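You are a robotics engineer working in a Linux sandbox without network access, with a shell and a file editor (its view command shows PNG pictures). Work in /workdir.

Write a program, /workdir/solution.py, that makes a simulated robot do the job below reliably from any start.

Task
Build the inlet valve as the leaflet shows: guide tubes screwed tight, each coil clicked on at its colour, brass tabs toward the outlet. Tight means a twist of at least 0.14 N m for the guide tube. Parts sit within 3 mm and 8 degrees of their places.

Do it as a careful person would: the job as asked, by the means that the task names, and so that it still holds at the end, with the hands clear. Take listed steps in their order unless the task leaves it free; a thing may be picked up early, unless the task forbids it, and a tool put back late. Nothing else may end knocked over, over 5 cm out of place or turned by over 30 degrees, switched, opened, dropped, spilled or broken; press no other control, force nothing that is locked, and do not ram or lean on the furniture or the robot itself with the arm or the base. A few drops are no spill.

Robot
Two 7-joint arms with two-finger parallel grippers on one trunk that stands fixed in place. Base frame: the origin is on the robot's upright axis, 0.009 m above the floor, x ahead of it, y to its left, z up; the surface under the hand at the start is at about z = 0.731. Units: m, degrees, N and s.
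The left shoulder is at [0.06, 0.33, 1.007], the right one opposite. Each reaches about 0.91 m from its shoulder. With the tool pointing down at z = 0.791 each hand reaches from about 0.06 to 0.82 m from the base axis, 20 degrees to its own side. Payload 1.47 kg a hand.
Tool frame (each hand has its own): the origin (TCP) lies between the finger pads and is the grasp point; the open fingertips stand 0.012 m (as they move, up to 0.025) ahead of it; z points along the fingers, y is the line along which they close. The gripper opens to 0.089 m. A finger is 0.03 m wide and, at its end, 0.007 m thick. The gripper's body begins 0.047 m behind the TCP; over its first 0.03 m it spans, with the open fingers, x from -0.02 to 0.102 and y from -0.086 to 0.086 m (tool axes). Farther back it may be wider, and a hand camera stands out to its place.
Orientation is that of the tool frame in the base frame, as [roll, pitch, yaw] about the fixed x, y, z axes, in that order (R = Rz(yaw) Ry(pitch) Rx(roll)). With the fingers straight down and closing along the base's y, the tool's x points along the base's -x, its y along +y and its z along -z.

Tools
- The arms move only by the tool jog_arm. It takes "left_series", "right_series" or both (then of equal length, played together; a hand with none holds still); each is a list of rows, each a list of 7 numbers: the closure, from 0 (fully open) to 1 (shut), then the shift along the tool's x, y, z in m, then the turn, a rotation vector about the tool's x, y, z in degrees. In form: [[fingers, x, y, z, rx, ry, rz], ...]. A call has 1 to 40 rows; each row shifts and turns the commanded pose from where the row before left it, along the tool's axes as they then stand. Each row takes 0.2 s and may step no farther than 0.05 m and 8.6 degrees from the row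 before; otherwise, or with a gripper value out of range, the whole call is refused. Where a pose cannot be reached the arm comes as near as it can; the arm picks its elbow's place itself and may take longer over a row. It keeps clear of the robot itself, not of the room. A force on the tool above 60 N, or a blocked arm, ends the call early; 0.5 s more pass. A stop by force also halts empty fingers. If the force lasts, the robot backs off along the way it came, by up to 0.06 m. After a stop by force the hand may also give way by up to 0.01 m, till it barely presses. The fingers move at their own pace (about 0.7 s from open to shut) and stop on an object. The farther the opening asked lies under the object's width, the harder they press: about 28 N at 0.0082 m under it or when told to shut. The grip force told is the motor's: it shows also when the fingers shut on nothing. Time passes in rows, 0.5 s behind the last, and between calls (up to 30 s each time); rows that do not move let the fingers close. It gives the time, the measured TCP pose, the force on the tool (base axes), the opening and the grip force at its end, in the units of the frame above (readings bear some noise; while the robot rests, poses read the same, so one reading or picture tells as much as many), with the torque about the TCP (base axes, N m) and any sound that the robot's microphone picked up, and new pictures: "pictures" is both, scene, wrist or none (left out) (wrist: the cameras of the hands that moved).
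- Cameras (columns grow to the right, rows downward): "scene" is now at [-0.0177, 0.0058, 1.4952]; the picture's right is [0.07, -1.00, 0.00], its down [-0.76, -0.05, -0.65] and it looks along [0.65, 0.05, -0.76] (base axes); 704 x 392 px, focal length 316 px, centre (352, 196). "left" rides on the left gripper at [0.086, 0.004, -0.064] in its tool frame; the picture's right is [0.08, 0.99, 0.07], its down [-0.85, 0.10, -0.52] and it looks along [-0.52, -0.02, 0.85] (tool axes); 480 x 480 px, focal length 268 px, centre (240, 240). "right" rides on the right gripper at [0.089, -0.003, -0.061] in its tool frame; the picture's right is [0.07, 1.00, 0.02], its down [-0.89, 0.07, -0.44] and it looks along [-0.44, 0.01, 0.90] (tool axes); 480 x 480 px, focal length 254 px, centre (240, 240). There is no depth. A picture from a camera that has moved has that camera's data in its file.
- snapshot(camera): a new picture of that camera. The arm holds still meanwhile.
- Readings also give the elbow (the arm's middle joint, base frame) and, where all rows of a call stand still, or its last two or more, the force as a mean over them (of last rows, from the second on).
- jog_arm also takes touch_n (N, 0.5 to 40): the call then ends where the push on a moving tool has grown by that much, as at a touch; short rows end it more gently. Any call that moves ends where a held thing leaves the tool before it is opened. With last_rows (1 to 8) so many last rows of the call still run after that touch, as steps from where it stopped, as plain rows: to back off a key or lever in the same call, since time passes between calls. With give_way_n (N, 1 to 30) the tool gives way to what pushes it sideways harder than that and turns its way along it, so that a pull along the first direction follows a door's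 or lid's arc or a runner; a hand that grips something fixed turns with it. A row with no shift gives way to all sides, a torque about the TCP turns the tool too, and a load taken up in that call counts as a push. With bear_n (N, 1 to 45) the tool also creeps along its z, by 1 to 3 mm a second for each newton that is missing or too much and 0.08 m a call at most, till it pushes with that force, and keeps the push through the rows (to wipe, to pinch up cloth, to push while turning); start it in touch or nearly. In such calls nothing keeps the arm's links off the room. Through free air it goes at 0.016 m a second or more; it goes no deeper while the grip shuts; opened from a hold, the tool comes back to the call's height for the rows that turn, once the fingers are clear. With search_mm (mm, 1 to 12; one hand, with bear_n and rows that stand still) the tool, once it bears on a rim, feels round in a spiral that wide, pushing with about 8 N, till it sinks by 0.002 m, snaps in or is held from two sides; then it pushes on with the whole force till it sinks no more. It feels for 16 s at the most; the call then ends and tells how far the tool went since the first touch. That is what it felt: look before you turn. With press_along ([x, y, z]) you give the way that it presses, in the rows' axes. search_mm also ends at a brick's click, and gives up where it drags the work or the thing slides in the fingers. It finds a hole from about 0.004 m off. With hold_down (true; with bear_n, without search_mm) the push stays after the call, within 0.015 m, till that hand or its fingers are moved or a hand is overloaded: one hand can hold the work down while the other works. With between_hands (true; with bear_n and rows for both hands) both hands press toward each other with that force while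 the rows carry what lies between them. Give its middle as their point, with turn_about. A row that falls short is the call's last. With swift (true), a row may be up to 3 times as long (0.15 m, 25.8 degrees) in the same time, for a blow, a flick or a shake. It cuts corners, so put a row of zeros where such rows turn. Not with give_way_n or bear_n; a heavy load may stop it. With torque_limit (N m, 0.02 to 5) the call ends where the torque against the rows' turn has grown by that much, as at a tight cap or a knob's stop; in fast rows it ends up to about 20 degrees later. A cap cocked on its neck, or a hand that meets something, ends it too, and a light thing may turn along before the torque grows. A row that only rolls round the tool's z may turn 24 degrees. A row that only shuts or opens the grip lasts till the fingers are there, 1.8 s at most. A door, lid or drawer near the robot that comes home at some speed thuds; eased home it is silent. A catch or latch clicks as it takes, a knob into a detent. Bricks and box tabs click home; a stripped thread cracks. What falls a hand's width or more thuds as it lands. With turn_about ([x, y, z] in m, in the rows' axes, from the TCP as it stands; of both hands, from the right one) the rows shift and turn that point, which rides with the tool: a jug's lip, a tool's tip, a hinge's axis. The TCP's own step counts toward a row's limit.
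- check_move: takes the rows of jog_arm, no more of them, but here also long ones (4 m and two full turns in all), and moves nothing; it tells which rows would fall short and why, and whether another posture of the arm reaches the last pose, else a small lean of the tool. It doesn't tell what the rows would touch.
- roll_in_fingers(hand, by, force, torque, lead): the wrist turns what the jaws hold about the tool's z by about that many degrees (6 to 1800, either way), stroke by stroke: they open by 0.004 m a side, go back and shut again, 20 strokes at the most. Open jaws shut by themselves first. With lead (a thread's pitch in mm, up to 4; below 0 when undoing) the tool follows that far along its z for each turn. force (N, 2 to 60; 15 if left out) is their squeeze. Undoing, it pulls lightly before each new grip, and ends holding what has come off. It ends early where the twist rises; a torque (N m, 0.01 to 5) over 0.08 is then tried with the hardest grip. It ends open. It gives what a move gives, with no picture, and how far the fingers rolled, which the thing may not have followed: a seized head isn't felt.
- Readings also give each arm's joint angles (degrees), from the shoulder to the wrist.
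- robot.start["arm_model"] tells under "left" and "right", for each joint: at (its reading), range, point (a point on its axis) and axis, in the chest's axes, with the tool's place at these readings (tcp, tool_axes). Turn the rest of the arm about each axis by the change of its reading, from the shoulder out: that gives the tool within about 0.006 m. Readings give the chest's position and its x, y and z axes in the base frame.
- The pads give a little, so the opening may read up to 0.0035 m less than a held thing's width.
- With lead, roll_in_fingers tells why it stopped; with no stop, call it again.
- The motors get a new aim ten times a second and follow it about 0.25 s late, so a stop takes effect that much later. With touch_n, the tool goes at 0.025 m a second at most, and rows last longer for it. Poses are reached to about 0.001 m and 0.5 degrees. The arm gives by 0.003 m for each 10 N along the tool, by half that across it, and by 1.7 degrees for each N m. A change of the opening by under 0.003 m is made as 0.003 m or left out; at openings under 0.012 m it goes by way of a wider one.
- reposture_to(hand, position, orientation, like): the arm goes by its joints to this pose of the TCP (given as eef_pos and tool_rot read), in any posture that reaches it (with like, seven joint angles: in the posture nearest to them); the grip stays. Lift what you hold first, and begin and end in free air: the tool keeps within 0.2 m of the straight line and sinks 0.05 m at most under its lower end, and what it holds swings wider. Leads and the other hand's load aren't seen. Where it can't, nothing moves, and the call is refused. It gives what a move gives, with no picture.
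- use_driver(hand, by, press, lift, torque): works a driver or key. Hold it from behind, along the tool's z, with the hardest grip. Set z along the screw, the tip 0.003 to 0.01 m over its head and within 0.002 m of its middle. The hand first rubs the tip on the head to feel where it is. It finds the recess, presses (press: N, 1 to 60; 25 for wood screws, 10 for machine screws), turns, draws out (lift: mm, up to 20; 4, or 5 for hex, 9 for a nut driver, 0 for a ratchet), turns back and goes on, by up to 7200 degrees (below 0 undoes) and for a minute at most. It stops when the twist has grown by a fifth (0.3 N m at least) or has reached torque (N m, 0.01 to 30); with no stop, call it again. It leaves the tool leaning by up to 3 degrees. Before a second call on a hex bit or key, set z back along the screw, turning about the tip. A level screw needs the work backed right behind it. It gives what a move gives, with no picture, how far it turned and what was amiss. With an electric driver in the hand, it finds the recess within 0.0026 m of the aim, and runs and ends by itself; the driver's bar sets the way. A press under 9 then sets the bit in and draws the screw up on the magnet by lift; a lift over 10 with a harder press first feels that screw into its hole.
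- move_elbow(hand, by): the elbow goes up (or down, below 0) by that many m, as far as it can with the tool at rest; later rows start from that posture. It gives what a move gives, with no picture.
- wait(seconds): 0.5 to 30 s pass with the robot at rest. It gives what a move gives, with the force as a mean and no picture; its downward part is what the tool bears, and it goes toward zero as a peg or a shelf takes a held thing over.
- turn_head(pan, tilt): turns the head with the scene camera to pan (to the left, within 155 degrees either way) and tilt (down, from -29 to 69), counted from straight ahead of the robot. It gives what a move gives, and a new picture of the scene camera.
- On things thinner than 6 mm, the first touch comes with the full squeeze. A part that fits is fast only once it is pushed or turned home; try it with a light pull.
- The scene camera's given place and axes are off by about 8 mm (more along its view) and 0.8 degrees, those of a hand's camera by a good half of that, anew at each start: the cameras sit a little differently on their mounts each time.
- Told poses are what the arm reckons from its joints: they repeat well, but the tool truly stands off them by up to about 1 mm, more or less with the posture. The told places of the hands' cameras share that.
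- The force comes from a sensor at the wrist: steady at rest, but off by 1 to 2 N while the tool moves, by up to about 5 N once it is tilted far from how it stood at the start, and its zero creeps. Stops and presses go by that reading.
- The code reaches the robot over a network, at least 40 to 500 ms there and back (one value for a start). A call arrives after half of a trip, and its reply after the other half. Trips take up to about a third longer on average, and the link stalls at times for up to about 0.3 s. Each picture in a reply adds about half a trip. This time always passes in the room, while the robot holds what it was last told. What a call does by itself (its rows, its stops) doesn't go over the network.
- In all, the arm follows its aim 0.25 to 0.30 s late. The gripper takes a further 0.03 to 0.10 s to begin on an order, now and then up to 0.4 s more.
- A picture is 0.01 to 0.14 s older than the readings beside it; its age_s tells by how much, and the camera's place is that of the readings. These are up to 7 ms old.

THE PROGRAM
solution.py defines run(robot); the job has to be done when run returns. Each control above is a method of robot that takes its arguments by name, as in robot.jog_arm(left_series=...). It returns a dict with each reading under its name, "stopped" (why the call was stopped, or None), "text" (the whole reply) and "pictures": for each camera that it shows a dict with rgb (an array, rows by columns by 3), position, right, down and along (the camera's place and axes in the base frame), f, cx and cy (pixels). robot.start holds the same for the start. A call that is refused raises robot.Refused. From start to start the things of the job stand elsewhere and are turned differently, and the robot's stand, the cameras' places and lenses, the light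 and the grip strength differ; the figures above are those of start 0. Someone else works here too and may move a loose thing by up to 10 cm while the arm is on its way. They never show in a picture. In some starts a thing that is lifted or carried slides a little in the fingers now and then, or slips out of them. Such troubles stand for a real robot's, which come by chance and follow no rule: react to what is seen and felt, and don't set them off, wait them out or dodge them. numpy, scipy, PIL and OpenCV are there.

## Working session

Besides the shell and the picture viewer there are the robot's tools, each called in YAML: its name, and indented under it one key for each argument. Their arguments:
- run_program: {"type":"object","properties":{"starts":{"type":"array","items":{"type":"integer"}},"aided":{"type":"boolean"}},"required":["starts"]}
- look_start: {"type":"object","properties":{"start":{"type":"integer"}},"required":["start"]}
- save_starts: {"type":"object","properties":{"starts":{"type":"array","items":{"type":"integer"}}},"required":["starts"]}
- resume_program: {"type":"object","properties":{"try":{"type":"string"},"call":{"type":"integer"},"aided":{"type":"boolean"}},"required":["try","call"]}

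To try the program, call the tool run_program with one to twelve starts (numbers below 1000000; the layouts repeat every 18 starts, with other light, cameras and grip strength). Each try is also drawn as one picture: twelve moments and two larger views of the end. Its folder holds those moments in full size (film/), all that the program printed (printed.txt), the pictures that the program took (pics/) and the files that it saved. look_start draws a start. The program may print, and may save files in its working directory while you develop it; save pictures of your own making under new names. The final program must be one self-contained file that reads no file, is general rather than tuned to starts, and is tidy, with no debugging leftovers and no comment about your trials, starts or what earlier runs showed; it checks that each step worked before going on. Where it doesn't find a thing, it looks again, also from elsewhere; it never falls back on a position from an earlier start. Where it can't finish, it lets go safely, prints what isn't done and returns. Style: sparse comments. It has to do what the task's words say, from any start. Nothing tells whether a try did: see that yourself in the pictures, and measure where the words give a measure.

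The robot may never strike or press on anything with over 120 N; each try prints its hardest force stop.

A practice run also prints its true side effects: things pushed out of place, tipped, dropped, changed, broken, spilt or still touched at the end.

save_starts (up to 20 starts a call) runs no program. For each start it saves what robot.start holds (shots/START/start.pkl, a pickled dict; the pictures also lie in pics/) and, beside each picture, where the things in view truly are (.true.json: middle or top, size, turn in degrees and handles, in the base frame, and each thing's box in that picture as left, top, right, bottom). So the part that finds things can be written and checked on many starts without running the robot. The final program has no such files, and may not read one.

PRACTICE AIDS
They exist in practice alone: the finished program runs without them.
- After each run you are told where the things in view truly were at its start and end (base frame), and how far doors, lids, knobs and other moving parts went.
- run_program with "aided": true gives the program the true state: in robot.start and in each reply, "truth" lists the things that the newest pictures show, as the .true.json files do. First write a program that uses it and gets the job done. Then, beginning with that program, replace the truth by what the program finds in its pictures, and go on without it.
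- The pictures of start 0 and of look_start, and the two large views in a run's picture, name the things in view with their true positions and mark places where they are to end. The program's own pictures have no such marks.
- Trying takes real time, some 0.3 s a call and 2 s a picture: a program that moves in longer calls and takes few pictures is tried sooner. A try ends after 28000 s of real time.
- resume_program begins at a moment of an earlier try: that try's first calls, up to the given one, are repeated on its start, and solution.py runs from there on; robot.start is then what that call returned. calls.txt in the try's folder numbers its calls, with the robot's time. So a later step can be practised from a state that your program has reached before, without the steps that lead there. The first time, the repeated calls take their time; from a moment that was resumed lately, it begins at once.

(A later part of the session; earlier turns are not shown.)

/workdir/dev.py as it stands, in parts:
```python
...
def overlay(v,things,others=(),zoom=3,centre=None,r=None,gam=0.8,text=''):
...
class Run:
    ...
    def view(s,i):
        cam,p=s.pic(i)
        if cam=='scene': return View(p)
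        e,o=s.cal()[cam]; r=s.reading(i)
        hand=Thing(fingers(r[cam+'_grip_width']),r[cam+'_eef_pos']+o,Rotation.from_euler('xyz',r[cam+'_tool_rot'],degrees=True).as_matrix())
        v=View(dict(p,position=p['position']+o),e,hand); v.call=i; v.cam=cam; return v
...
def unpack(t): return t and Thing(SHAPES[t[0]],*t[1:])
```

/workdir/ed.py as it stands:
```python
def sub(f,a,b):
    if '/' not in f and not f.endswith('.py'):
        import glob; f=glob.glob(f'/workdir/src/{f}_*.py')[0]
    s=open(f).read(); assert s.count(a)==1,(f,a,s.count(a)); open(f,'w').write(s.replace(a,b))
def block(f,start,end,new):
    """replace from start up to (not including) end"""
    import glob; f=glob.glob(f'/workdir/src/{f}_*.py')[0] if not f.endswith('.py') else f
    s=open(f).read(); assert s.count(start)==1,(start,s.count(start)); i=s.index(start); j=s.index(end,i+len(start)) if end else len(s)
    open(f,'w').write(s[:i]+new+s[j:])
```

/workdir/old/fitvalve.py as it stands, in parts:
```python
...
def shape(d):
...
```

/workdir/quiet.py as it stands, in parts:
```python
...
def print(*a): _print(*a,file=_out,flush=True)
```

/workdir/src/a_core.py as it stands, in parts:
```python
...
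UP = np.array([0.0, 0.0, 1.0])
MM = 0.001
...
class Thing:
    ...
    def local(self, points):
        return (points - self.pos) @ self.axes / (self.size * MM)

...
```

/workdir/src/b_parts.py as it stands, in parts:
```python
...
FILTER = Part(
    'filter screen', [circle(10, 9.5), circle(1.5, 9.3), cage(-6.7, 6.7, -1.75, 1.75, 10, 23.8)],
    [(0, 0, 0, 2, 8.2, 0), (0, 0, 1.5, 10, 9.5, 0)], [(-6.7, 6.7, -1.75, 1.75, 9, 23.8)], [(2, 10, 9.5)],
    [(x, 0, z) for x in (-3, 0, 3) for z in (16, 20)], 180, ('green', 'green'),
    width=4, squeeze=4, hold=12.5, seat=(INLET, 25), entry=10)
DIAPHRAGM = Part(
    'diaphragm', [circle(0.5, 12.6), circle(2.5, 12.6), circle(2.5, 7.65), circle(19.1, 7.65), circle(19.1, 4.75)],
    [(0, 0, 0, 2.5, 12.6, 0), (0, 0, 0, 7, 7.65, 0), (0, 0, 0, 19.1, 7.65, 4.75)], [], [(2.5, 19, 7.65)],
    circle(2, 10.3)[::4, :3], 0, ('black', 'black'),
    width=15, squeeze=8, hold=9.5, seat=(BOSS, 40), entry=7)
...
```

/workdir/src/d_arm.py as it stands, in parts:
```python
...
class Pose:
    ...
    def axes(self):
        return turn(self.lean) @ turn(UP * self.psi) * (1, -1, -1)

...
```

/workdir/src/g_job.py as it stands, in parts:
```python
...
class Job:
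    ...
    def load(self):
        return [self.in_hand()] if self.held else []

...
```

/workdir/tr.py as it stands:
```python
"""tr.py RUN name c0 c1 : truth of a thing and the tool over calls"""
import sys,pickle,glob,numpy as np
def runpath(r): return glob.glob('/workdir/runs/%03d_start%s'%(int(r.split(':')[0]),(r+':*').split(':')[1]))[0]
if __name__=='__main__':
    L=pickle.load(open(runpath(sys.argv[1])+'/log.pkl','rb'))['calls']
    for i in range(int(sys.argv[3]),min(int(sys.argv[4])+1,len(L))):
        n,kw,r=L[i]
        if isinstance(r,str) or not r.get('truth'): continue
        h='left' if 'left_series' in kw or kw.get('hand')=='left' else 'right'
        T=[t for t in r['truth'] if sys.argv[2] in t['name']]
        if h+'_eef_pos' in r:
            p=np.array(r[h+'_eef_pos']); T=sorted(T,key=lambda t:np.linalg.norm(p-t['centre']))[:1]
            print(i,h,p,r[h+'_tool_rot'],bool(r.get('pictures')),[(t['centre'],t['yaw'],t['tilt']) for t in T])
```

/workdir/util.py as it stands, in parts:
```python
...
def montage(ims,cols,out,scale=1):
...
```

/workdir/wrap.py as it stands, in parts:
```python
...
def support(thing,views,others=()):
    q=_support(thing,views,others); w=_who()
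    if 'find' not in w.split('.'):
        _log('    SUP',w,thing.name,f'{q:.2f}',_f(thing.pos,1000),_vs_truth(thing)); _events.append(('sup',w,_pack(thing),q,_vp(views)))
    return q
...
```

View /workdir/pics/a.png

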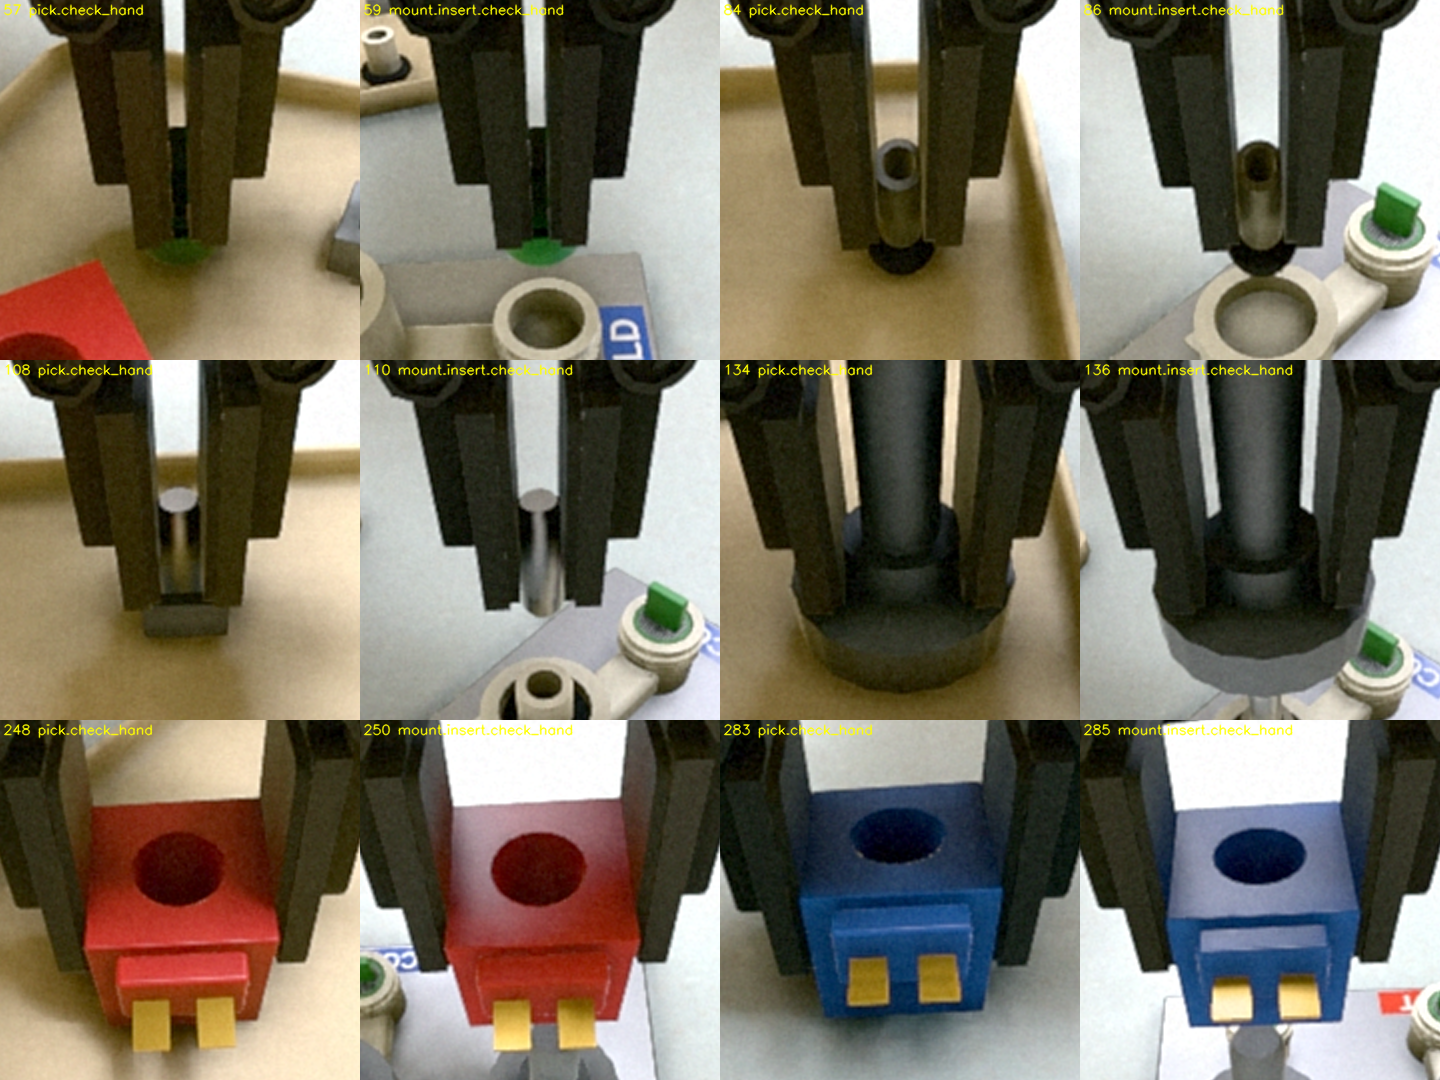

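```bash
cd /workdir && cat > e2.py <<'E'
from dev import *
import collections
out=collections.defaultdict(list)
for d in sorted(glob.glob('runs/018*')):
    r=Run(d); base=None
    prev=None
    for k,w,t,q,V in r.events:
        if k=='sup' and w=='pick.confirm': prev=unpack(t)
        if k!='fit': continue
        v=r.view(V[0][0]); H=v.hand
        if w.startswith('pick'):
            base=replace(prev,pos=(prev.pos-H.pos)@H.axes*(1,0,1),axes=H.axes.T@prev.axes); continue
        part=replace(base,pos=H.pos+H.axes@base.pos,axes=H.axes@base.axes,colour='')
        D=np.arange(-9,12.1,0.5)
        S=np.array([support(replace(part,pos=part.pos-UP*x*MM),[v]) for x in D])
        b=S.argmax(); sec=S[np.abs(D-D[b])>2].max()
        out[part.name].append(f'{d[-3:]}:{v.call} {D[b]:.1f} {S[b]:.2f}/{sec:.2f}')
for k,v in out.items(): print(k,' | '.join(v))
E
python e2.py
```

```text
filter screen 108:35 -1.0 0.39/0.20 | 108:49 0.5 0.17/0.12 | 109:34 -1.0 0.43/0.22 | 109:47 -1.0 0.32/0.19 | 111:35 -1.0 0.40/0.20 | 111:51 -0.5 0.33/0.17 | 111:62 0.5 0.18/0.12 | 112:59 -1.0 0.33/0.20 | 112:71 -0.5 0.32/0.15 | 114:34 -1.0 0.33/0.21 | 114:47 0.5 0.25/0.13 | 115:34 -0.5 0.28/0.19 | 115:49 -1.5 0.38/0.22 | 116:35 0.0 0.29/0.16 | 116:90 -0.5 0.42/0.22 | 117:34 -0.5 0.27/0.13 | 117:48 -0.5 0.43/0.18 | 117:59 -0.5 0.36/0.16 | 121:57 0.5 0.22/0.16 | 121:68 -0.5 0.20/0.11 | 123:58 -1.5 0.38/0.20 | 123:74 -0.5 0.48/0.25 | 123:86 0.5 0.33/0.15 | 125:34 -0.5 0.38/0.19 | 125:46 -1.5 0.30/0.20
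diaphragm 108:62 -2.0 0.25/0.17 | 108:75 0.5 0.18/0.14 | 109:57 -1.5 0.24/0.15 | 109:70 1.0 0.20/0.20 | 111:74 -2.0 0.29/0.29 | 111:87 -2.0 0.23/0.13 | 111:99 0.0 0.23/0.18 | 112:86 -1.0 0.20/0.13 | 112:98 -2.0 0.26/0.19 | 114:59 0.0 0.29/0.23 | 114:70 -2.0 0.18/0.15 | 115:62 -2.5 0.32/0.23 | 115:75 -2.0 0.31/0.19 | 115:87 0.5 0.31/0.28 | 116:100 -3.0 0.25/0.25 | 116:112 -2.0 0.27/0.19 | 117:70 -1.5 0.25/0.18 | 121:81 0.5 0.28/0.20 | 121:94 -2.0 0.25/0.21 | 123:98 -0.5 0.14/0.11 | 125:59 -1.5 0.22/0.18 | 125:71 0.0 0.18/0.17
plunger 108:91 -0.5 0.45/0.16 | 108:104 0.5 0.43/0.12 | 109:83 0.0 0.41/0.11 | 109:97 0.0 0.49/0.09 | 111:112 0.0 0.48/0.23 | 111:125 0.0 0.26/0.08 | 112:110 0.0 0.51/0.09 | 112:122 -0.5 0.36/0.11 | 114:83 0.0 0.45/0.22 | 115:99 -0.5 0.49/0.11 | 116:123 0.0 0.51/0.13 | 121:106 0.5 0.35/0.10 | 121:118 0.0 0.38/0.10 | 125:85 -0.5 0.40/0.10 | 125:97 0.0 0.45/0.10
guide tube 108:116 -0.5 0.55/0.28 | 108:158 0.0 0.53/0.29 | 109:110 0.0 0.45/0.21 | 109:155 0.0 0.48/0.26 | 111:137 0.0 0.55/0.26 | 111:182 0.0 0.38/0.22 | 111:193 0.0 0.51/0.21 | 112:136 1.0 0.52/0.28 | 112:178 0.0 0.51/0.25 | 121:132 0.5 0.57/0.29 | 121:190 -0.5 0.52/0.25 | 125:111 -0.5 0.37/0.21 | 125:188 -0.5 0.44/0.23
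coil 108:202 -1.0 0.55/0.22 | 108:221 0.5 0.57/0.24 | 108:233 -0.5 0.62/0.30 | 109:207 0.0 0.58/0.23 | 109:218 0.0 0.61/0.27 | 109:238 0.0 0.60/0.23 | 109:250 0.0 0.50/0.24 | 111:242 0.0 0.64/0.28 | 111:261 0.5 0.59/0.22 | 111:284 0.0 0.65/0.29 | 112:250 0.0 0.55/0.26 | 112:273 0.5 0.66/0.23 | 112:285 4.5 0.53/0.22 | 112:356 12.0 0.46/0.21 | 112:365 0.0 0.52/0.24 | 112:405 3.0 0.56/0.25 | 112:415 0.0 0.60/0.27 | 121:261 4.0 0.57/0.25 | 121:313 4.5 0.53/0.24 | 121:323 0.5 0.61/0.23
```

```bash
cd /workdir && cat > e2.py <<'E'
from dev import *
import collections
ims=[]
def held(pat):
  for d in sorted(glob.glob(pat)):
    r=Run(d); base=None; prev=None
    for k,w,t,q,V in r.events:
        if k=='sup' and w=='pick.confirm': prev=unpack(t)
        if k!='fit': continue
        v=r.view(V[0][0]); H=v.hand
        if w.startswith('pick'):
            base=replace(prev,pos=(prev.pos-H.pos)@H.axes*(1,0,1),axes=H.axes.T@prev.axes); v0=v; continue
        yield d,v0,v,replace(base,pos=H.pos+H.axes@base.pos,axes=H.axes@base.axes,colour='')
if __name__=='__main__':
  n=collections.Counter()
  for d,v0,v,part in held('runs/018*'):
    n[part.shape]+=1
    if part.shape is DIAPHRAGM and n[part.shape]<=6 or part.shape is FILTER and n[part.shape]<=2: ims.append(overlay(v,[part],zoom=4,centre=part.middle,r=48,gam=0.6,text=f'{d[-3:]} {v.call}'))
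  montage(ims,4,'pics/a.png')
E
rm pics/a.png; python e2.py
```

```text
(no output)
```

View /workdir/pics/a.png

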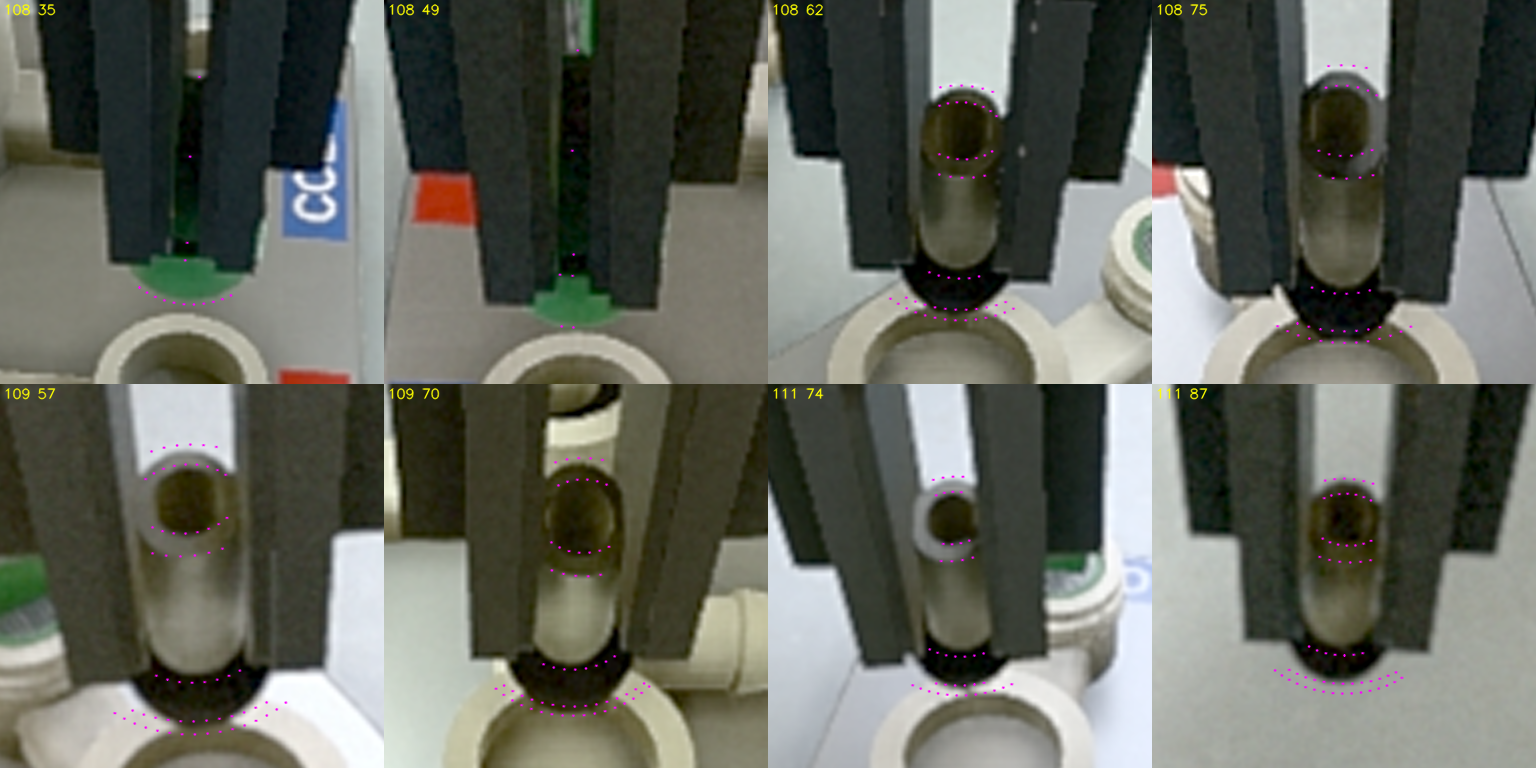

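```bash
cd /workdir && python - <<'E'
from ed import *
sub('a',"return (points - self.pos) @ self.axes / (self.size * MM)","return (points - self.pos) @ np.linalg.inv(self.axes.T) / (self.size * MM)")
E
cat > e3.py <<'E'
from e2 import *
ims=[]
for d,v0,v,part in held('runs/018*'):
    if part.shape is not DIAPHRAGM: continue
    H=v.hand; w=H.shape.blocks[5][2]*2; ratio=(w+0.5)/(15.3*part.size)
    part=replace(part,axes=H.axes*(1,ratio,1)@H.axes.T@part.axes)
    o=[]
    for vv in (v0,v):
        G=vv.hand; p=replace(part,pos=G.pos+G.axes@((part.pos-H.pos)@H.axes),axes=G.axes@H.axes.T@part.axes)
        D=np.arange(-9,12.1,0.5)
        S=np.array([support(replace(p,pos=p.pos-UP*x*MM),[vv]) for x in D])
        b=S.argmax(); sec=S[np.abs(D-D[b])>1.4].max()
        o.append(f'{D[b]:.1f} {S[b]:.2f}/{sec:.2f}')
    print(d[-3:],v.call,round(ratio,2),o)
    ims.append(overlay(v,[part],zoom=3,centre=part.middle,r=42,gam=0.6,text=f'{d[-3:]} {v.call}'))
montage(ims[:12],6,'pics/a.png')
E
rm pics/a.png; python e3.py
```

```text
108 62 0.66 ['0.0 0.27/0.16', '0.0 0.32/0.32']
108 75 0.59 ['0.5 0.47/0.19', '0.5 0.33/0.23']
109 57 0.7 ['0.0 0.36/0.25', '0.5 0.35/0.33']
109 70 0.67 ['0.5 0.39/0.28', '0.0 0.34/0.27']
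111 74 0.63 ['0.0 0.41/0.33', '0.0 0.43/0.36']
111 87 0.66 ['0.0 0.35/0.30', '-2.0 0.36/0.26']
111 99 0.58 ['0.0 0.37/0.31', '0.0 0.37/0.37']
112 86 0.62 ['0.5 0.44/0.26', '1.0 0.33/0.32']
112 98 0.64 ['0.5 0.51/0.38', '-0.5 0.41/0.33']
114 59 0.64 ['0.0 0.38/0.25', '0.0 0.46/0.34']
114 70 0.61 ['0.5 0.44/0.31', '0.0 0.35/0.30']
115 62 0.69 ['-0.5 0.50/0.31', '-0.5 0.40/0.33']
115 75 0.69 ['0.0 0.53/0.25', '0.0 0.31/0.29']
115 87 0.71 ['0.5 0.38/0.25', '0.5 0.47/0.36']
116 100 0.72 ['0.0 0.54/0.31', '-0.5 0.41/0.31']
116 112 0.71 ['0.0 0.45/0.29', '0.0 0.34/0.32']
117 70 0.67 ['0.0 0.47/0.28', '0.5 0.40/0.36']
121 81 0.63 ['0.5 0.30/0.26', '0.5 0.48/0.35']
121 94 0.63 ['0.5 0.56/0.35', '0.0 0.33/0.30']
123 98 0.58 ['0.5 0.46/0.32', '0.0 0.31/0.26']
125 59 0.71 ['0.0 0.43/0.27', '0.5 0.38/0.30']
125 71 0.71 ['0.5 0.38/0.30', '0.0 0.27/0.24']
```

View /workdir/pics/a.png

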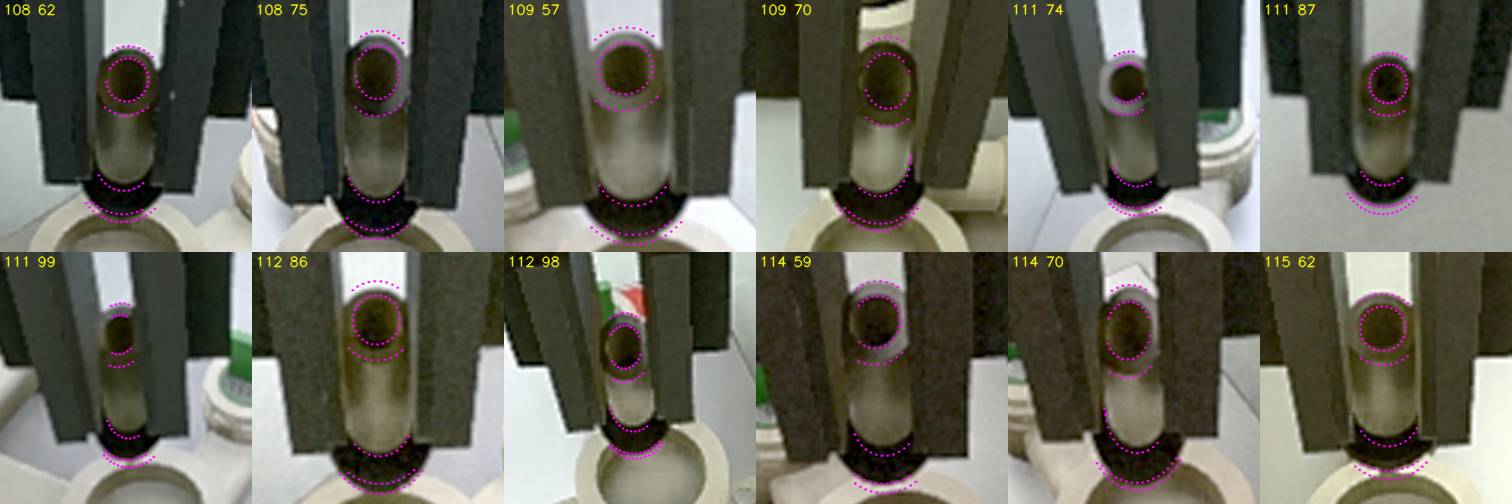

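```bash
cd /workdir && grep -n -B22 -A2 "does not click" runs/018_start121/out.txt | cut -c1-210 | sed 's/ j \[[^]]*\]//;s/the commanded pose.*//' ; python tr.py 18:121 coil 325 338; python tr.py 18:121 tube 323 338;  python tr.py 18:121 body 323 338
```

```text
517-322 l pick 1061.5 [486.5 -1.7 809.4] F [0.9 1.3 0.6] Tz -0.01 w 30.0 24.6
518-PLAN red coil left side -1 tilt 6 hold 12 cost 0.0 4.4 roll 8 13 0.1s
519-323 l mount.insert.go 1064.8 [713.1 21.5 889.5] F [1.0 1.1 0.5] Tz 0.0 w 30.0 25.0
520-    FIT mount.insert.check_hand red coil d [-0.5 0.0 0.6] [0.0 -0.3 -0.0] 0.60 0.64 dT [-0.5 -0.4 -0.9] -0.5
521-    SUP mount.insert.track_valve valve body 0.68 [688.8 -9.2 732.6] dT [-0.2 -0.2 -0.4] -0.3
522-324 l mount.insert.go 1067.5 [712.8 21.3 862.6] F [0.9 1.0 0.6] Tz 0.0 w 30.0 24.8
523-325 l mount.insert.centre 1068.8 [714.3 22.4 862.5] F [0.9 1.0 0.4] Tz 0.01 w 30.0 25.4
524-326 l mount.insert.feel 1075.1 [715.0 22.0 829.9] F [0.9 1.2 1.4] Tz 0.0 w 30.0 24.9 stopped in row 28 (left hand): FORCE as 
525-INS red coil [1.2 -0.6 0.3] dT [0.8 0.0 0.2] -0.5
526-327 l mount.let_go 1076.3 [715.0 22.0 829.8] F [1.0 0.9 1.2] Tz 0.01 w 41.3 0.1
527-328 l mount.let_go.go 1078.8 [715.1 21.8 889.6] F [0.8 1.2 1.2] Tz 0.0 w 41.3 0.0
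528-    SUP mount.check_seat.track_valve valve body 0.64 [689.3 -9.2 732.6] dT [0.3 -0.2 -0.4] 0.5
529-    FIT mount.check_seat red coil d [0.6 -0.2 0.0] [0.2 -0.4 0.2] 0.62 0.70 
530-    SUP mount.check_seat red coil 0.70 [717.9 21.9 792.8] dT [0.6 0.3 -0.1] -0.3
531-329 l click.hover.go 1081.4 [712.0 21.2 873.5] F [0.8 1.2 0.9] Tz -0.02 w 30.0 0.1
532-    SUP click.hover.track_valve valve body 0.66 [689.3 -9.1 732.4] dT [0.3 -0.1 -0.6] 0.5
533-330 l click.go 1083.2 [712.0 21.4 860.1] F [0.9 1.2 1.0] Tz -0.03 w 19.1 0.1
534-331 l click.go 1084.9 [711.0 23.3 860.2] F [1.2 1.1 1.1] Tz -0.02 w 19.1 0.0
535-332 l click.feel 1090.1 [711.2 23.2 848.8] F [0.0 1.8 2.4] Tz -0.02 w 19.1 0.6 stopped in row 23 (left hand): FORCE as 
536-333 l click.feel 1094.4 [711.1 22.9 848.8] F [-1.2 1.9 3.4] Tz -0.02 w 19.1 0.4 stopped in row 18 (left hand): FORCE as 
537-334 l click.feel 1100.1 [711.5 22.7 848.8] F [-1.7 2.9 4.6] Tz -0.03 w 16.0 0.7 stopped in row 25 (left hand): FORCE as 
538-335 l click.feel 1104.3 [711.6 22.8 848.8] F [-2.6 3.0 5.6] Tz -0.02 w 16.0 0.1 stopped in row 18 (left hand): FORCE as 
539:SETBACK click the coil does not click on
540-336 l back_off 1106.0 [711.3 22.8 848.6] F [0.7 1.3 1.0] Tz -0.03 w 24.2 0.1
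541-337 l back_off 1107.2 [710.9 23.0 882.0] F [1.3 1.1 0.3] Tz -0.02 w 24.2 0.0
325 left [0.7143 0.0224 0.8625] [179.9, -6.1, -12.5] False [([0.724, 0.02, 0.84], -102.0, 0)]
326 left [0.715  0.022  0.8299] [179.9, -6.1, -12.5] False [([0.724, 0.02, 0.807], -102.0, 0)]
327 left [0.715  0.022  0.8298] [179.9, -6.1, -12.5] False [([0.724, 0.02, 0.807], -102.0, 0)]
328 left [0.7151 0.0218 0.8896] [179.9, -6.1, -12.5] True [([0.724, 0.02, 0.807], -102.0, 0)]
329 left [0.712  0.0212 0.8735] [179.7, -12.1, -12.5] True [([0.724, 0.02, 0.807], -102.0, 0)]
330 left [0.712  0.0214 0.8601] [179.7, -12.1, -12.5] False [([0.724, 0.02, 0.807], -102.0, 0)]
331 left [0.711  0.0233 0.8602] [179.7, -12.1, -12.5] False [([0.724, 0.02, 0.807], -102.0, 0)]
332 left [0.7112 0.0232 0.8488] [179.8, -12.0, -12.5] False [([0.725, 0.02, 0.807], -103.0, 0)]
333 left [0.7111 0.0229 0.8488] [179.8, -12.0, -12.5] False [([0.725, 0.02, 0.807], -103.0, 0)]
334 left [0.7115 0.0227 0.8488] [180.0, -11.9, -12.4] False [([0.725, 0.02, 0.807], -103.0, 0)]
335 left [0.7116 0.0228 0.8488] [180.0, -11.8, -12.4] False [([0.725, 0.02, 0.807], -103.0, 0)]
336 left [0.7113 0.0228 0.8486] [180.0, -11.7, -12.4] False [([0.725, 0.02, 0.807], -103.0, 0)]
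337 left [0.7109 0.023  0.882 ] [180.0, -11.8, -12.4] False [([0.725, 0.02, 0.807], -103.0, 0)]
323 left [0.7131 0.0215 0.8895] [179.9, -6.1, -12.5] True [([0.717, 0.022, 0.797], -24.0, 0)]
324 left [0.7128 0.0213 0.8626] [179.9, -6.1, -12.5] False [([0.717, 0.022, 0.797], -24.0, 0)]
325 left [0.7143 0.0224 0.8625] [179.9, -6.1, -12.5] False [([0.717, 0.022, 0.797], -24.0, 0)]
326 left [0.715  0.022  0.8299] [179.9, -6.1, -12.5] False [([0.717, 0.022, 0.797], -24.0, 0)]
327 left [0.715  0.022  0.8298] [179.9, -6.1, -12.5] False [([0.717, 0.022, 0.797], -24.0, 0)]
328 left [0.7151 0.0218 0.8896] [179.9, -6.1, -12.5] True [([0.717, 0.022, 0.797], -24.0, 0)]
329 left [0.712  0.0212 0.8735] [179.7, -12.1, -12.5] True [([0.717, 0.022, 0.797], -24.0, 0)]
330 left [0.712  0.0214 0.8601] [179.7, -12.1, -12.5] False [([0.717, 0.022, 0.797], -24.0, 0)]
331 left [0.711  0.0233 0.8602] [179.7, -12.1, -12.5] False [([0.717, 0.022, 0.797], -24.0, 0)]
332 left [0.7112 0.0232 0.8488] [179.8, -12.0, -12.5] False [([0.717, 0.022, 0.797], -24.0, 0)]
333 left [0.7111 0.0229 0.8488] [179.8, -12.0, -12.5] False [([0.717, 0.022, 0.797], -24.0, 0)]
334 left [0.7115 0.0227 0.8488] [180.0, -11.9, -12.4] False [([0.717, 0.022, 0.797], -24.0, 0)]
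335 left [0.7116 0.0228 0.8488] [180.0, -11.8, -12.4] False [([0.718, 0.022, 0.797], -24.0, 0)]
336 left [0.7113 0.0228 0.8486] [180.0, -11.7, -12.4] False [([0.718, 0.022, 0.797], -24.0, 0)]
337 left [0.7109 0.023  0.882 ] [180.0, -11.8, -12.4] False [([0.718, 0.022, 0.797], -24.0, 0)]
323 left [0.7131 0.0215 0.8895] [179.9, -6.1, -12.5] True [([0.689, -0.009, 0.755], -102.0, 0)]
324 left [0.7128 0.0213 0.8626] [179.9, -6.1, -12.5] False [([0.689, -0.009, 0.755], -102.0, 0)]
325 left [0.7143 0.0224 0.8625] [179.9, -6.1, -12.5] False [([0.689, -0.009, 0.755], -102.0, 0)]
326 left [0.715  0.022  0.8299] [179.9, -6.1, -12.5] False [([0.689, -0.009, 0.755], -103.0, 0)]
327 left [0.715  0.022  0.8298] [179.9, -6.1, -12.5] False [([0.689, -0.009, 0.755], -103.0, 0)]
328 left [0.7151 0.0218 0.8896] [179.9, -6.1, -12.5] True [([0.689, -0.009, 0.755], -103.0, 0)]
329 left [0.712  0.0212 0.8735] [179.7, -12.1, -12.5] True [([0.689, -0.009, 0.755], -103.0, 0)]
330 left [0.712  0.0214 0.8601] [179.7, -12.1, -12.5] False [([0.689, -0.009, 0.755], -103.0, 0)]
331 left [0.711  0.0233 0.8602] [179.7, -12.1, -12.5] False [([0.689, -0.009, 0.755], -103.0, 0)]
332 left [0.7112 0.0232 0.8488] [179.8, -12.0, -12.5] False [([0.689, -0.009, 0.755], -103.0, 0)]
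333 left [0.7111 0.0229 0.8488] [179.8, -12.0, -12.5] False [([0.689, -0.009, 0.755], -103.0, 0)]
334 left [0.7115 0.0227 0.8488] [180.0, -11.9, -12.4] False [([0.689, -0.009, 0.755], -103.0, 0)]
335 left [0.7116 0.0228 0.8488] [180.0, -11.8, -12.4] False [([0.689, -0.009, 0.755], -103.0, 0)]
336 left [0.7113 0.0228 0.8486] [180.0, -11.7, -12.4] False [([0.689, -0.009, 0.755], -103.0, 0)]
337 left [0.7109 0.023  0.882 ] [180.0, -11.8, -12.4] False [([0.689, -0.009, 0.755], -103.0, 0)]
```

```bash
cd /workdir && for p in "filter" diaphragm plunger "guide tube" coil; do echo == $p; grep -h "FIT.*check_seat.*$p" runs/018*/out.txt | sed 's/ *FIT //;s/check_seat.* d / /;s/mount./m/' | tr '\n' '|' | cut -c1-1300; echo; done
```

```text
== filter
m [-0.4 -1.2 0.0] [-6.3 2.3 -0.8] 0.52 0.55 |m [0.1 1.4 0.0] [7.2 1.2 3.5] 0.37 0.54 |m [-1.1 0.9 0.0] [4.1 6.2 -0.5] 0.58 0.62 |m [-1.2 0.5 0.0] [1.9 6.5 1.9] 0.44 0.56 |m [-0.2 -1.2 0.0] [-6.3 0.1 0.6] 0.55 0.56 |m [-0.7 -0.9 0.0] [-5.2 3.5 -1.5] 0.50 0.58 |m [-0.4 -1.1 0.0] [-5.4 3.0 -1.1] 0.47 0.57 |m [-0.0 1.5 0.0] [7.8 -0.9 1.1] 0.50 0.53 |m [-0.3 1.1 0.0] [6.5 1.0 1.0] 0.51 0.57 |m [-0.3 -1.0 0.0] [-6.0 1.6 -1.9] 0.50 0.54 |m [-0.5 0.9 0.0] [4.9 2.8 0.3] 0.55 0.60 |m [-0.6 1.1 0.0] [5.5 4.1 1.0] 0.49 0.56 |m [-0.3 -1.2 0.0] [-6.0 3.0 -0.6] 0.49 0.58 |m [-0.5 -1.4 0.0] [-7.9 1.5 1.4] 0.48 0.58 |m [-0.6 1.0 0.0] [5.4 3.7 2.8] 0.46 0.55 |m [-0.4 0.9 0.0] [5.8 1.9 2.5] 0.51 0.55 |m [-0.3 1.2 0.0] [7.4 1.6 0.1] 0.53 0.59 |m [-0.2 -1.0 0.0] [-6.7 1.2 0.3] 0.53 0.54 |m [-0.7 0.6 0.0] [3.4 3.9 3.1] 0.52 0.55 |m [-0.8 0.5 0.0] [2.2 4.6 0.6] 0.49 0.56 |m [-0.9 0.6 0.0] [3.2 5.1 0.7] 0.57 0.60 |m [-1.0 0.9 0.0] [4.8 5.7 -0.5] 0.55 0.59 |

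== diaphragm
m [-0.7 -0.5 0.0] [-1.8 2.3 0.0] 0.58 0.62 |m [-0.4 -0.1 0.0] [0.8 2.5 -0.0] 0.51 0.61 |m [-0.6 -0.9 0.0] [-1.1 2.0 0.0] 0.46 0.60 |m [-0.7 0.5 0.0] [1.2 1.9 -0.0] 0.61 0.65 |m [-1.1 -0.4 0.0] [-1.2 2.3 -0.0] 0.56 0.64 |m [-1.5 -0.8 0.0] [-2.0 1.8 -0.0] 0.45 0.66 |m [-0.3 -0.2 0.0] [-1.3 1.9 -0.0] 0.50 0.59 |m [-1.1 0.5 0.0] [0.9 2.9 -0.0] 0.63 0.70 |m [-1.6 0.1 0.0] [0.5 2.5 -0.0] 0.45 0.65 |m [-0.3 0.5 0.0] [0.9 1.8 -0.0] 0.56 0.62 |m [-1.2 -1.2 0.0] [-1.1 2.5 0.0] 0.41 0.64 |m [-1.3 -0.4 0.0] [-1.0 2.6 -0.0] 0.55 0.64 |m [-1.7 0.8 0.0] [0.7 3.0 -0.0] 0.47 0.66 |m [-0.6 0.0 0.0] [-1.4 1.4 0.0] 0.52 0.65 |m [-1.3 0.2 0.0] [0.7 2.7 -0.0] 0.53 0.64 |m [-1.2 -0.2 0.0] [-1.1 2.5 -0.0] 0.53 0.64 |m [-0.6 0.4 0.0] [1.3 2.2 -0.0] 0.64 0.68 |m [-0.3 -0.2 0.0] [0.1 2.2 0.0] 0.54 0.63 |m [-1.0 -1.0 0.0] [-1.8 1.9 0.0] 0.56 0.66 |m [-1.1 0.8 0.0] [0.3 2.6 0.0] 0.47 0.62 |

== plunger
m [0.1 -0.1 0.0] [0.4 -0.8 -0.0] 0.40 0.43 |m [0.0 -0.7 0.0] [-0.7 0.3 -0.0] 0.29 0.36 |m [-0.0 0.1 0.0] [-1.1 -2.0 -0.0] 0.31 0.43 |m [-0.5 1.3 0.0] [4.3 -0.2 0.0] 0.27 0.40 |m [-0.2 0.8 0.0] [3.2 -1.6 -0.0] 0.31 0.43 |m [-0.1 -1.3 0.0] [-5.0 -0.3 -0.0] 0.26 0.46 |m [1.0 -0.1 0.0] [-0.3 -2.0 -0.0] 0.39 0.40 |m [0.2 -0.7 0.0] [-0.9 -0.5 0.0] 0.39 0.42 |m [0.1 0.6 0.0] [1.6 -1.9 -0.0] 0.34 0.45 |m [-0.9 -0.6 0.0] [-0.1 -0.7 0.0] 0.30 0.37 |m [0.8 0.1 0.0] [-0.7 -0.6 -0.0] 0.35 0.44 |m [-1.3 0.4 0.0] [2.6 0.2 0.0] 0.28 0.53 |m [-0.1 -0.1 0.0] [0.8 -0.6 -0.0] 0.37 0.43 |m [-0.6 -1.0 0.0] [-4.3 -0.9 0.0] 0.22 0.37 |m [0.5 -0.5 0.0] [0.1 -2.3 -0.0] 0.34 0.48 |

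== guide tube
m [0.1 0.1 0.0] [-0.2 0.3 0.1] 0.54 0.57 | [0.0 0.0 0.0] [0.0 0.0 0.0] 0.61 0.61 |m [0.2 0.1 0.0] [0.3 0.2 0.1] 0.46 0.50 | [-0.0 -0.1 0.0] [-0.0 0.0 0.0] 0.54 0.54 |m [0.4 -0.3 0.0] [0.6 0.5 0.1] 0.45 0.57 | [-0.0 0.0 0.0] [0.1 0.1 0.0] 0.54 0.54 |m [0.2 0.1 0.0] [-0.7 0.7 0.1] 0.42 0.48 | [-0.0 -0.0 0.0] [0.0 0.0 0.0] 0.58 0.58 |m [1.1 0.2 0.0] [-0.2 0.6 0.1] 0.37 0.56 | [0.1 0.1 0.0] [0.2 -0.2 0.0] 0.56 0.56 |m [0.2 0.2 0.0] [-0.1 0.4 0.1] 0.55 0.61 | [-0.0 0.1 0.0] [0.1 0.1 0.0] 0.57 0.58 |m [0.1 0.0 0.0] [-0.6 1.0 0.1] 0.44 0.51 | [-0.0 -0.0 0.0] [-0.1 0.1 0.0] 0.52 0.53 |m [0.2 -0.2 0.0] [0.1 0.6 0.1] 0.48 0.52 | [-0.1 0.1 0.0] [0.5 0.1 0.0] 0.54 0.56 |m [-0.2 -0.1 0.0] [-0.1 -0.1 0.0] 0.53 0.55 | [-0.0 -0.1 0.0] [-0.1 -0.1 0.0] 0.59 0.60 |m [-0.1 -0.0 0.0] [-0.1 0.2 0.0] 0.59 0.59 | [-0.1 0.1 0.0] [0.0 0.2 0.0] 0.49 0.50 |

== coil
m [0.4 0.4 0.0] [-0.1 -0.6 -0.0] 0.58 0.67 | [0.5 0.5 0.0] [0.6 -0.8 -0.2] 0.66 0.69 |m [0.3 -0.0 0.0] [-0.4 -0.3 0.0] 0.67 0.70 | [0.1 0.1 0.0] [0.0 -0.2 -0.0] 0.65 0.65 |m [0.8 0.1 0.0] [-0.1 -0.6 -0.1] 0.57 0.67 | [0.5 0.3 0.0] [0.1 -1.0 -0.2] 0.63 0.65 |m [0.3 0.1 0.0] [-0.2 -0.8 -0.1] 0.63 0.66 | [0.5 0.0 0.0] [0.0 -0.8 -0.0] 0.63 0.64 |m [0.0 0.3 0.0] [-0.1 -0.7 -0.1] 0.61 0.69 | [0.3 0.0 0.0] [-0.2 -0.9 0.3] 0.63 0.65 |m [0.0 0.0 0.0] [0.0 -0.6 -0.3] 0.67 0.69 | [0.4 -0.0 0.0] [0.1 -0.7 -0.4] 0.65 0.67 |m [0.0 -0.2 0.0] [-0.3 -0.5 0.1] 0.59 0.61 | [0.6 -0.8 0.0] [-1.6 -1.1 0.8] 0.53 0.55 |m [0.1 -0.2 0.0] [0.2 0.1 -0.2] 0.59 0.67 | [0.3 -0.5 0.0] [-0.8 -0.4 -0.1] 0.63 0.66 |m [0.6 -0.2 0.0] [0.2 -0.4 0.2] 0.62 0.70 |
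```

```bash
cd /workdir && grep -n "tighten\|CAL\|PLAN grey" runs/018_start121/out.txt | cut -c1-170 | sed 's/ j \[[^]]*\]//;s/the commanded pose.*//'; cat > e3.py <<'E'
from dev import *
for d in sorted(glob.glob('runs/01[5-8]*')):
    C=pickle.load(open(d+'/log.pkl','rb'))['calls']
    for i,(n,kw,r) in enumerate(C):
        if kw.get('touch_n',0)>10 or (not isinstance(r,str) and r.get('heard')):
            h='left' if 'left_series' in kw else 'right'
            A=Rotation.from_euler('xyz',r[h+'_tool_rot'],degrees=True).as_matrix()
            print(d[5:],i,kw.get('touch_n'),'lean %.0f'%np.degrees(np.arccos(-A[2,2])),r[h+'_eef_pos']*1000,r[h+'_grip_width'],r.get('heard'),(r['stopped'] or '')[:150] if d.endswith('121') else '')
E
python e3.py
```

```text
28:CAL [4.17 0.20 1.12 -0.10 0.14 0.19] [0.78 -1.22 4.06 0.04 0.33 0.52] [0.04 0.22 -0.02] s 0.9369 dT [-0.3 -0.5 -0.4] -0.0 hot -1
267:PLAN grey guide tube right side 1 tilt 0 hold 14.5 cost 0.0 2.3 roll 7 -6 1.1s
280:PLAN grey guide tube right side 1 tilt 0 hold 14.5 cost 0.0 2.3 roll 8 -6 1.3s
334:178 r screw.tighten 640.5 [703.1 -50.9 799.1] F [-1.9 -2.0 2.3] Tz 0.05 w 43.3 25.7
335:179 r screw.tighten 645.4 [703.0 -51.0 799.1] F [-3.7 -2.8 2.7] Tz 0.17 w 43.3 25.6
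336:180 r screw.tighten 646.7 [703.1 -51.0 799.1] F [-4.8 -3.3 5.5] Tz 0.16 w 43.3 25.2
337:181 r screw.tighten 652.0 [703.1 -51.2 798.9] F [-4.5 -3.2 5.8] Tz 0.21 w 43.3 25.9
343:PLAN grey guide tube left side -1 tilt 6 hold 14.5 cost 2.4 3.9 roll 5 -3 0.3s
355:PLAN grey guide tube left side -1 tilt 6 hold 14.5 cost 0.0 3.9 roll 5 -3 0.5s
421:248 l screw.tighten 863.4 [713.2 17.8 800.4] F [-0.2 1.1 4.0] Tz 0.03 w 42.9 24.6
422:249 l screw.tighten 867.3 [712.4 18.5 800.3] F [0.9 -0.4 4.2] Tz 0.11 w 42.9 24.6
423:250 l screw.tighten 870.9 [711.8 19.0 800.3] F [1.0 -0.8 4.0] Tz 0.14 w 42.9 24.4
424:251 l screw.tighten 873.2 [711.7 19.4 800.3] F [1.3 -0.1 1.7] Tz 0.05 w 42.9 24.1 stopped in row 9 (left hand): the torque grew by the amoun
425:252 l screw.tighten 874.5 [711.7 19.4 800.3] F [-0.3 0.9 4.1] Tz 0.04 w 42.9 24.2
426:253 l screw.tighten 875.7 [711.7 19.4 800.3] F [-0.3 0.5 4.0] Tz 0.22 w 42.9 24.2Traceback (most recent call last):
  File "/workdir/e3.py", line 3, in <module>
    C=pickle.load(open(d+'/log.pkl','rb'))['calls']
                  ~~~~^^^^^^^^^^^^^^^^^^^
FileNotFoundError: [Errno 2] No such file or directory: 'runs/016_start5/log.pkl'
```

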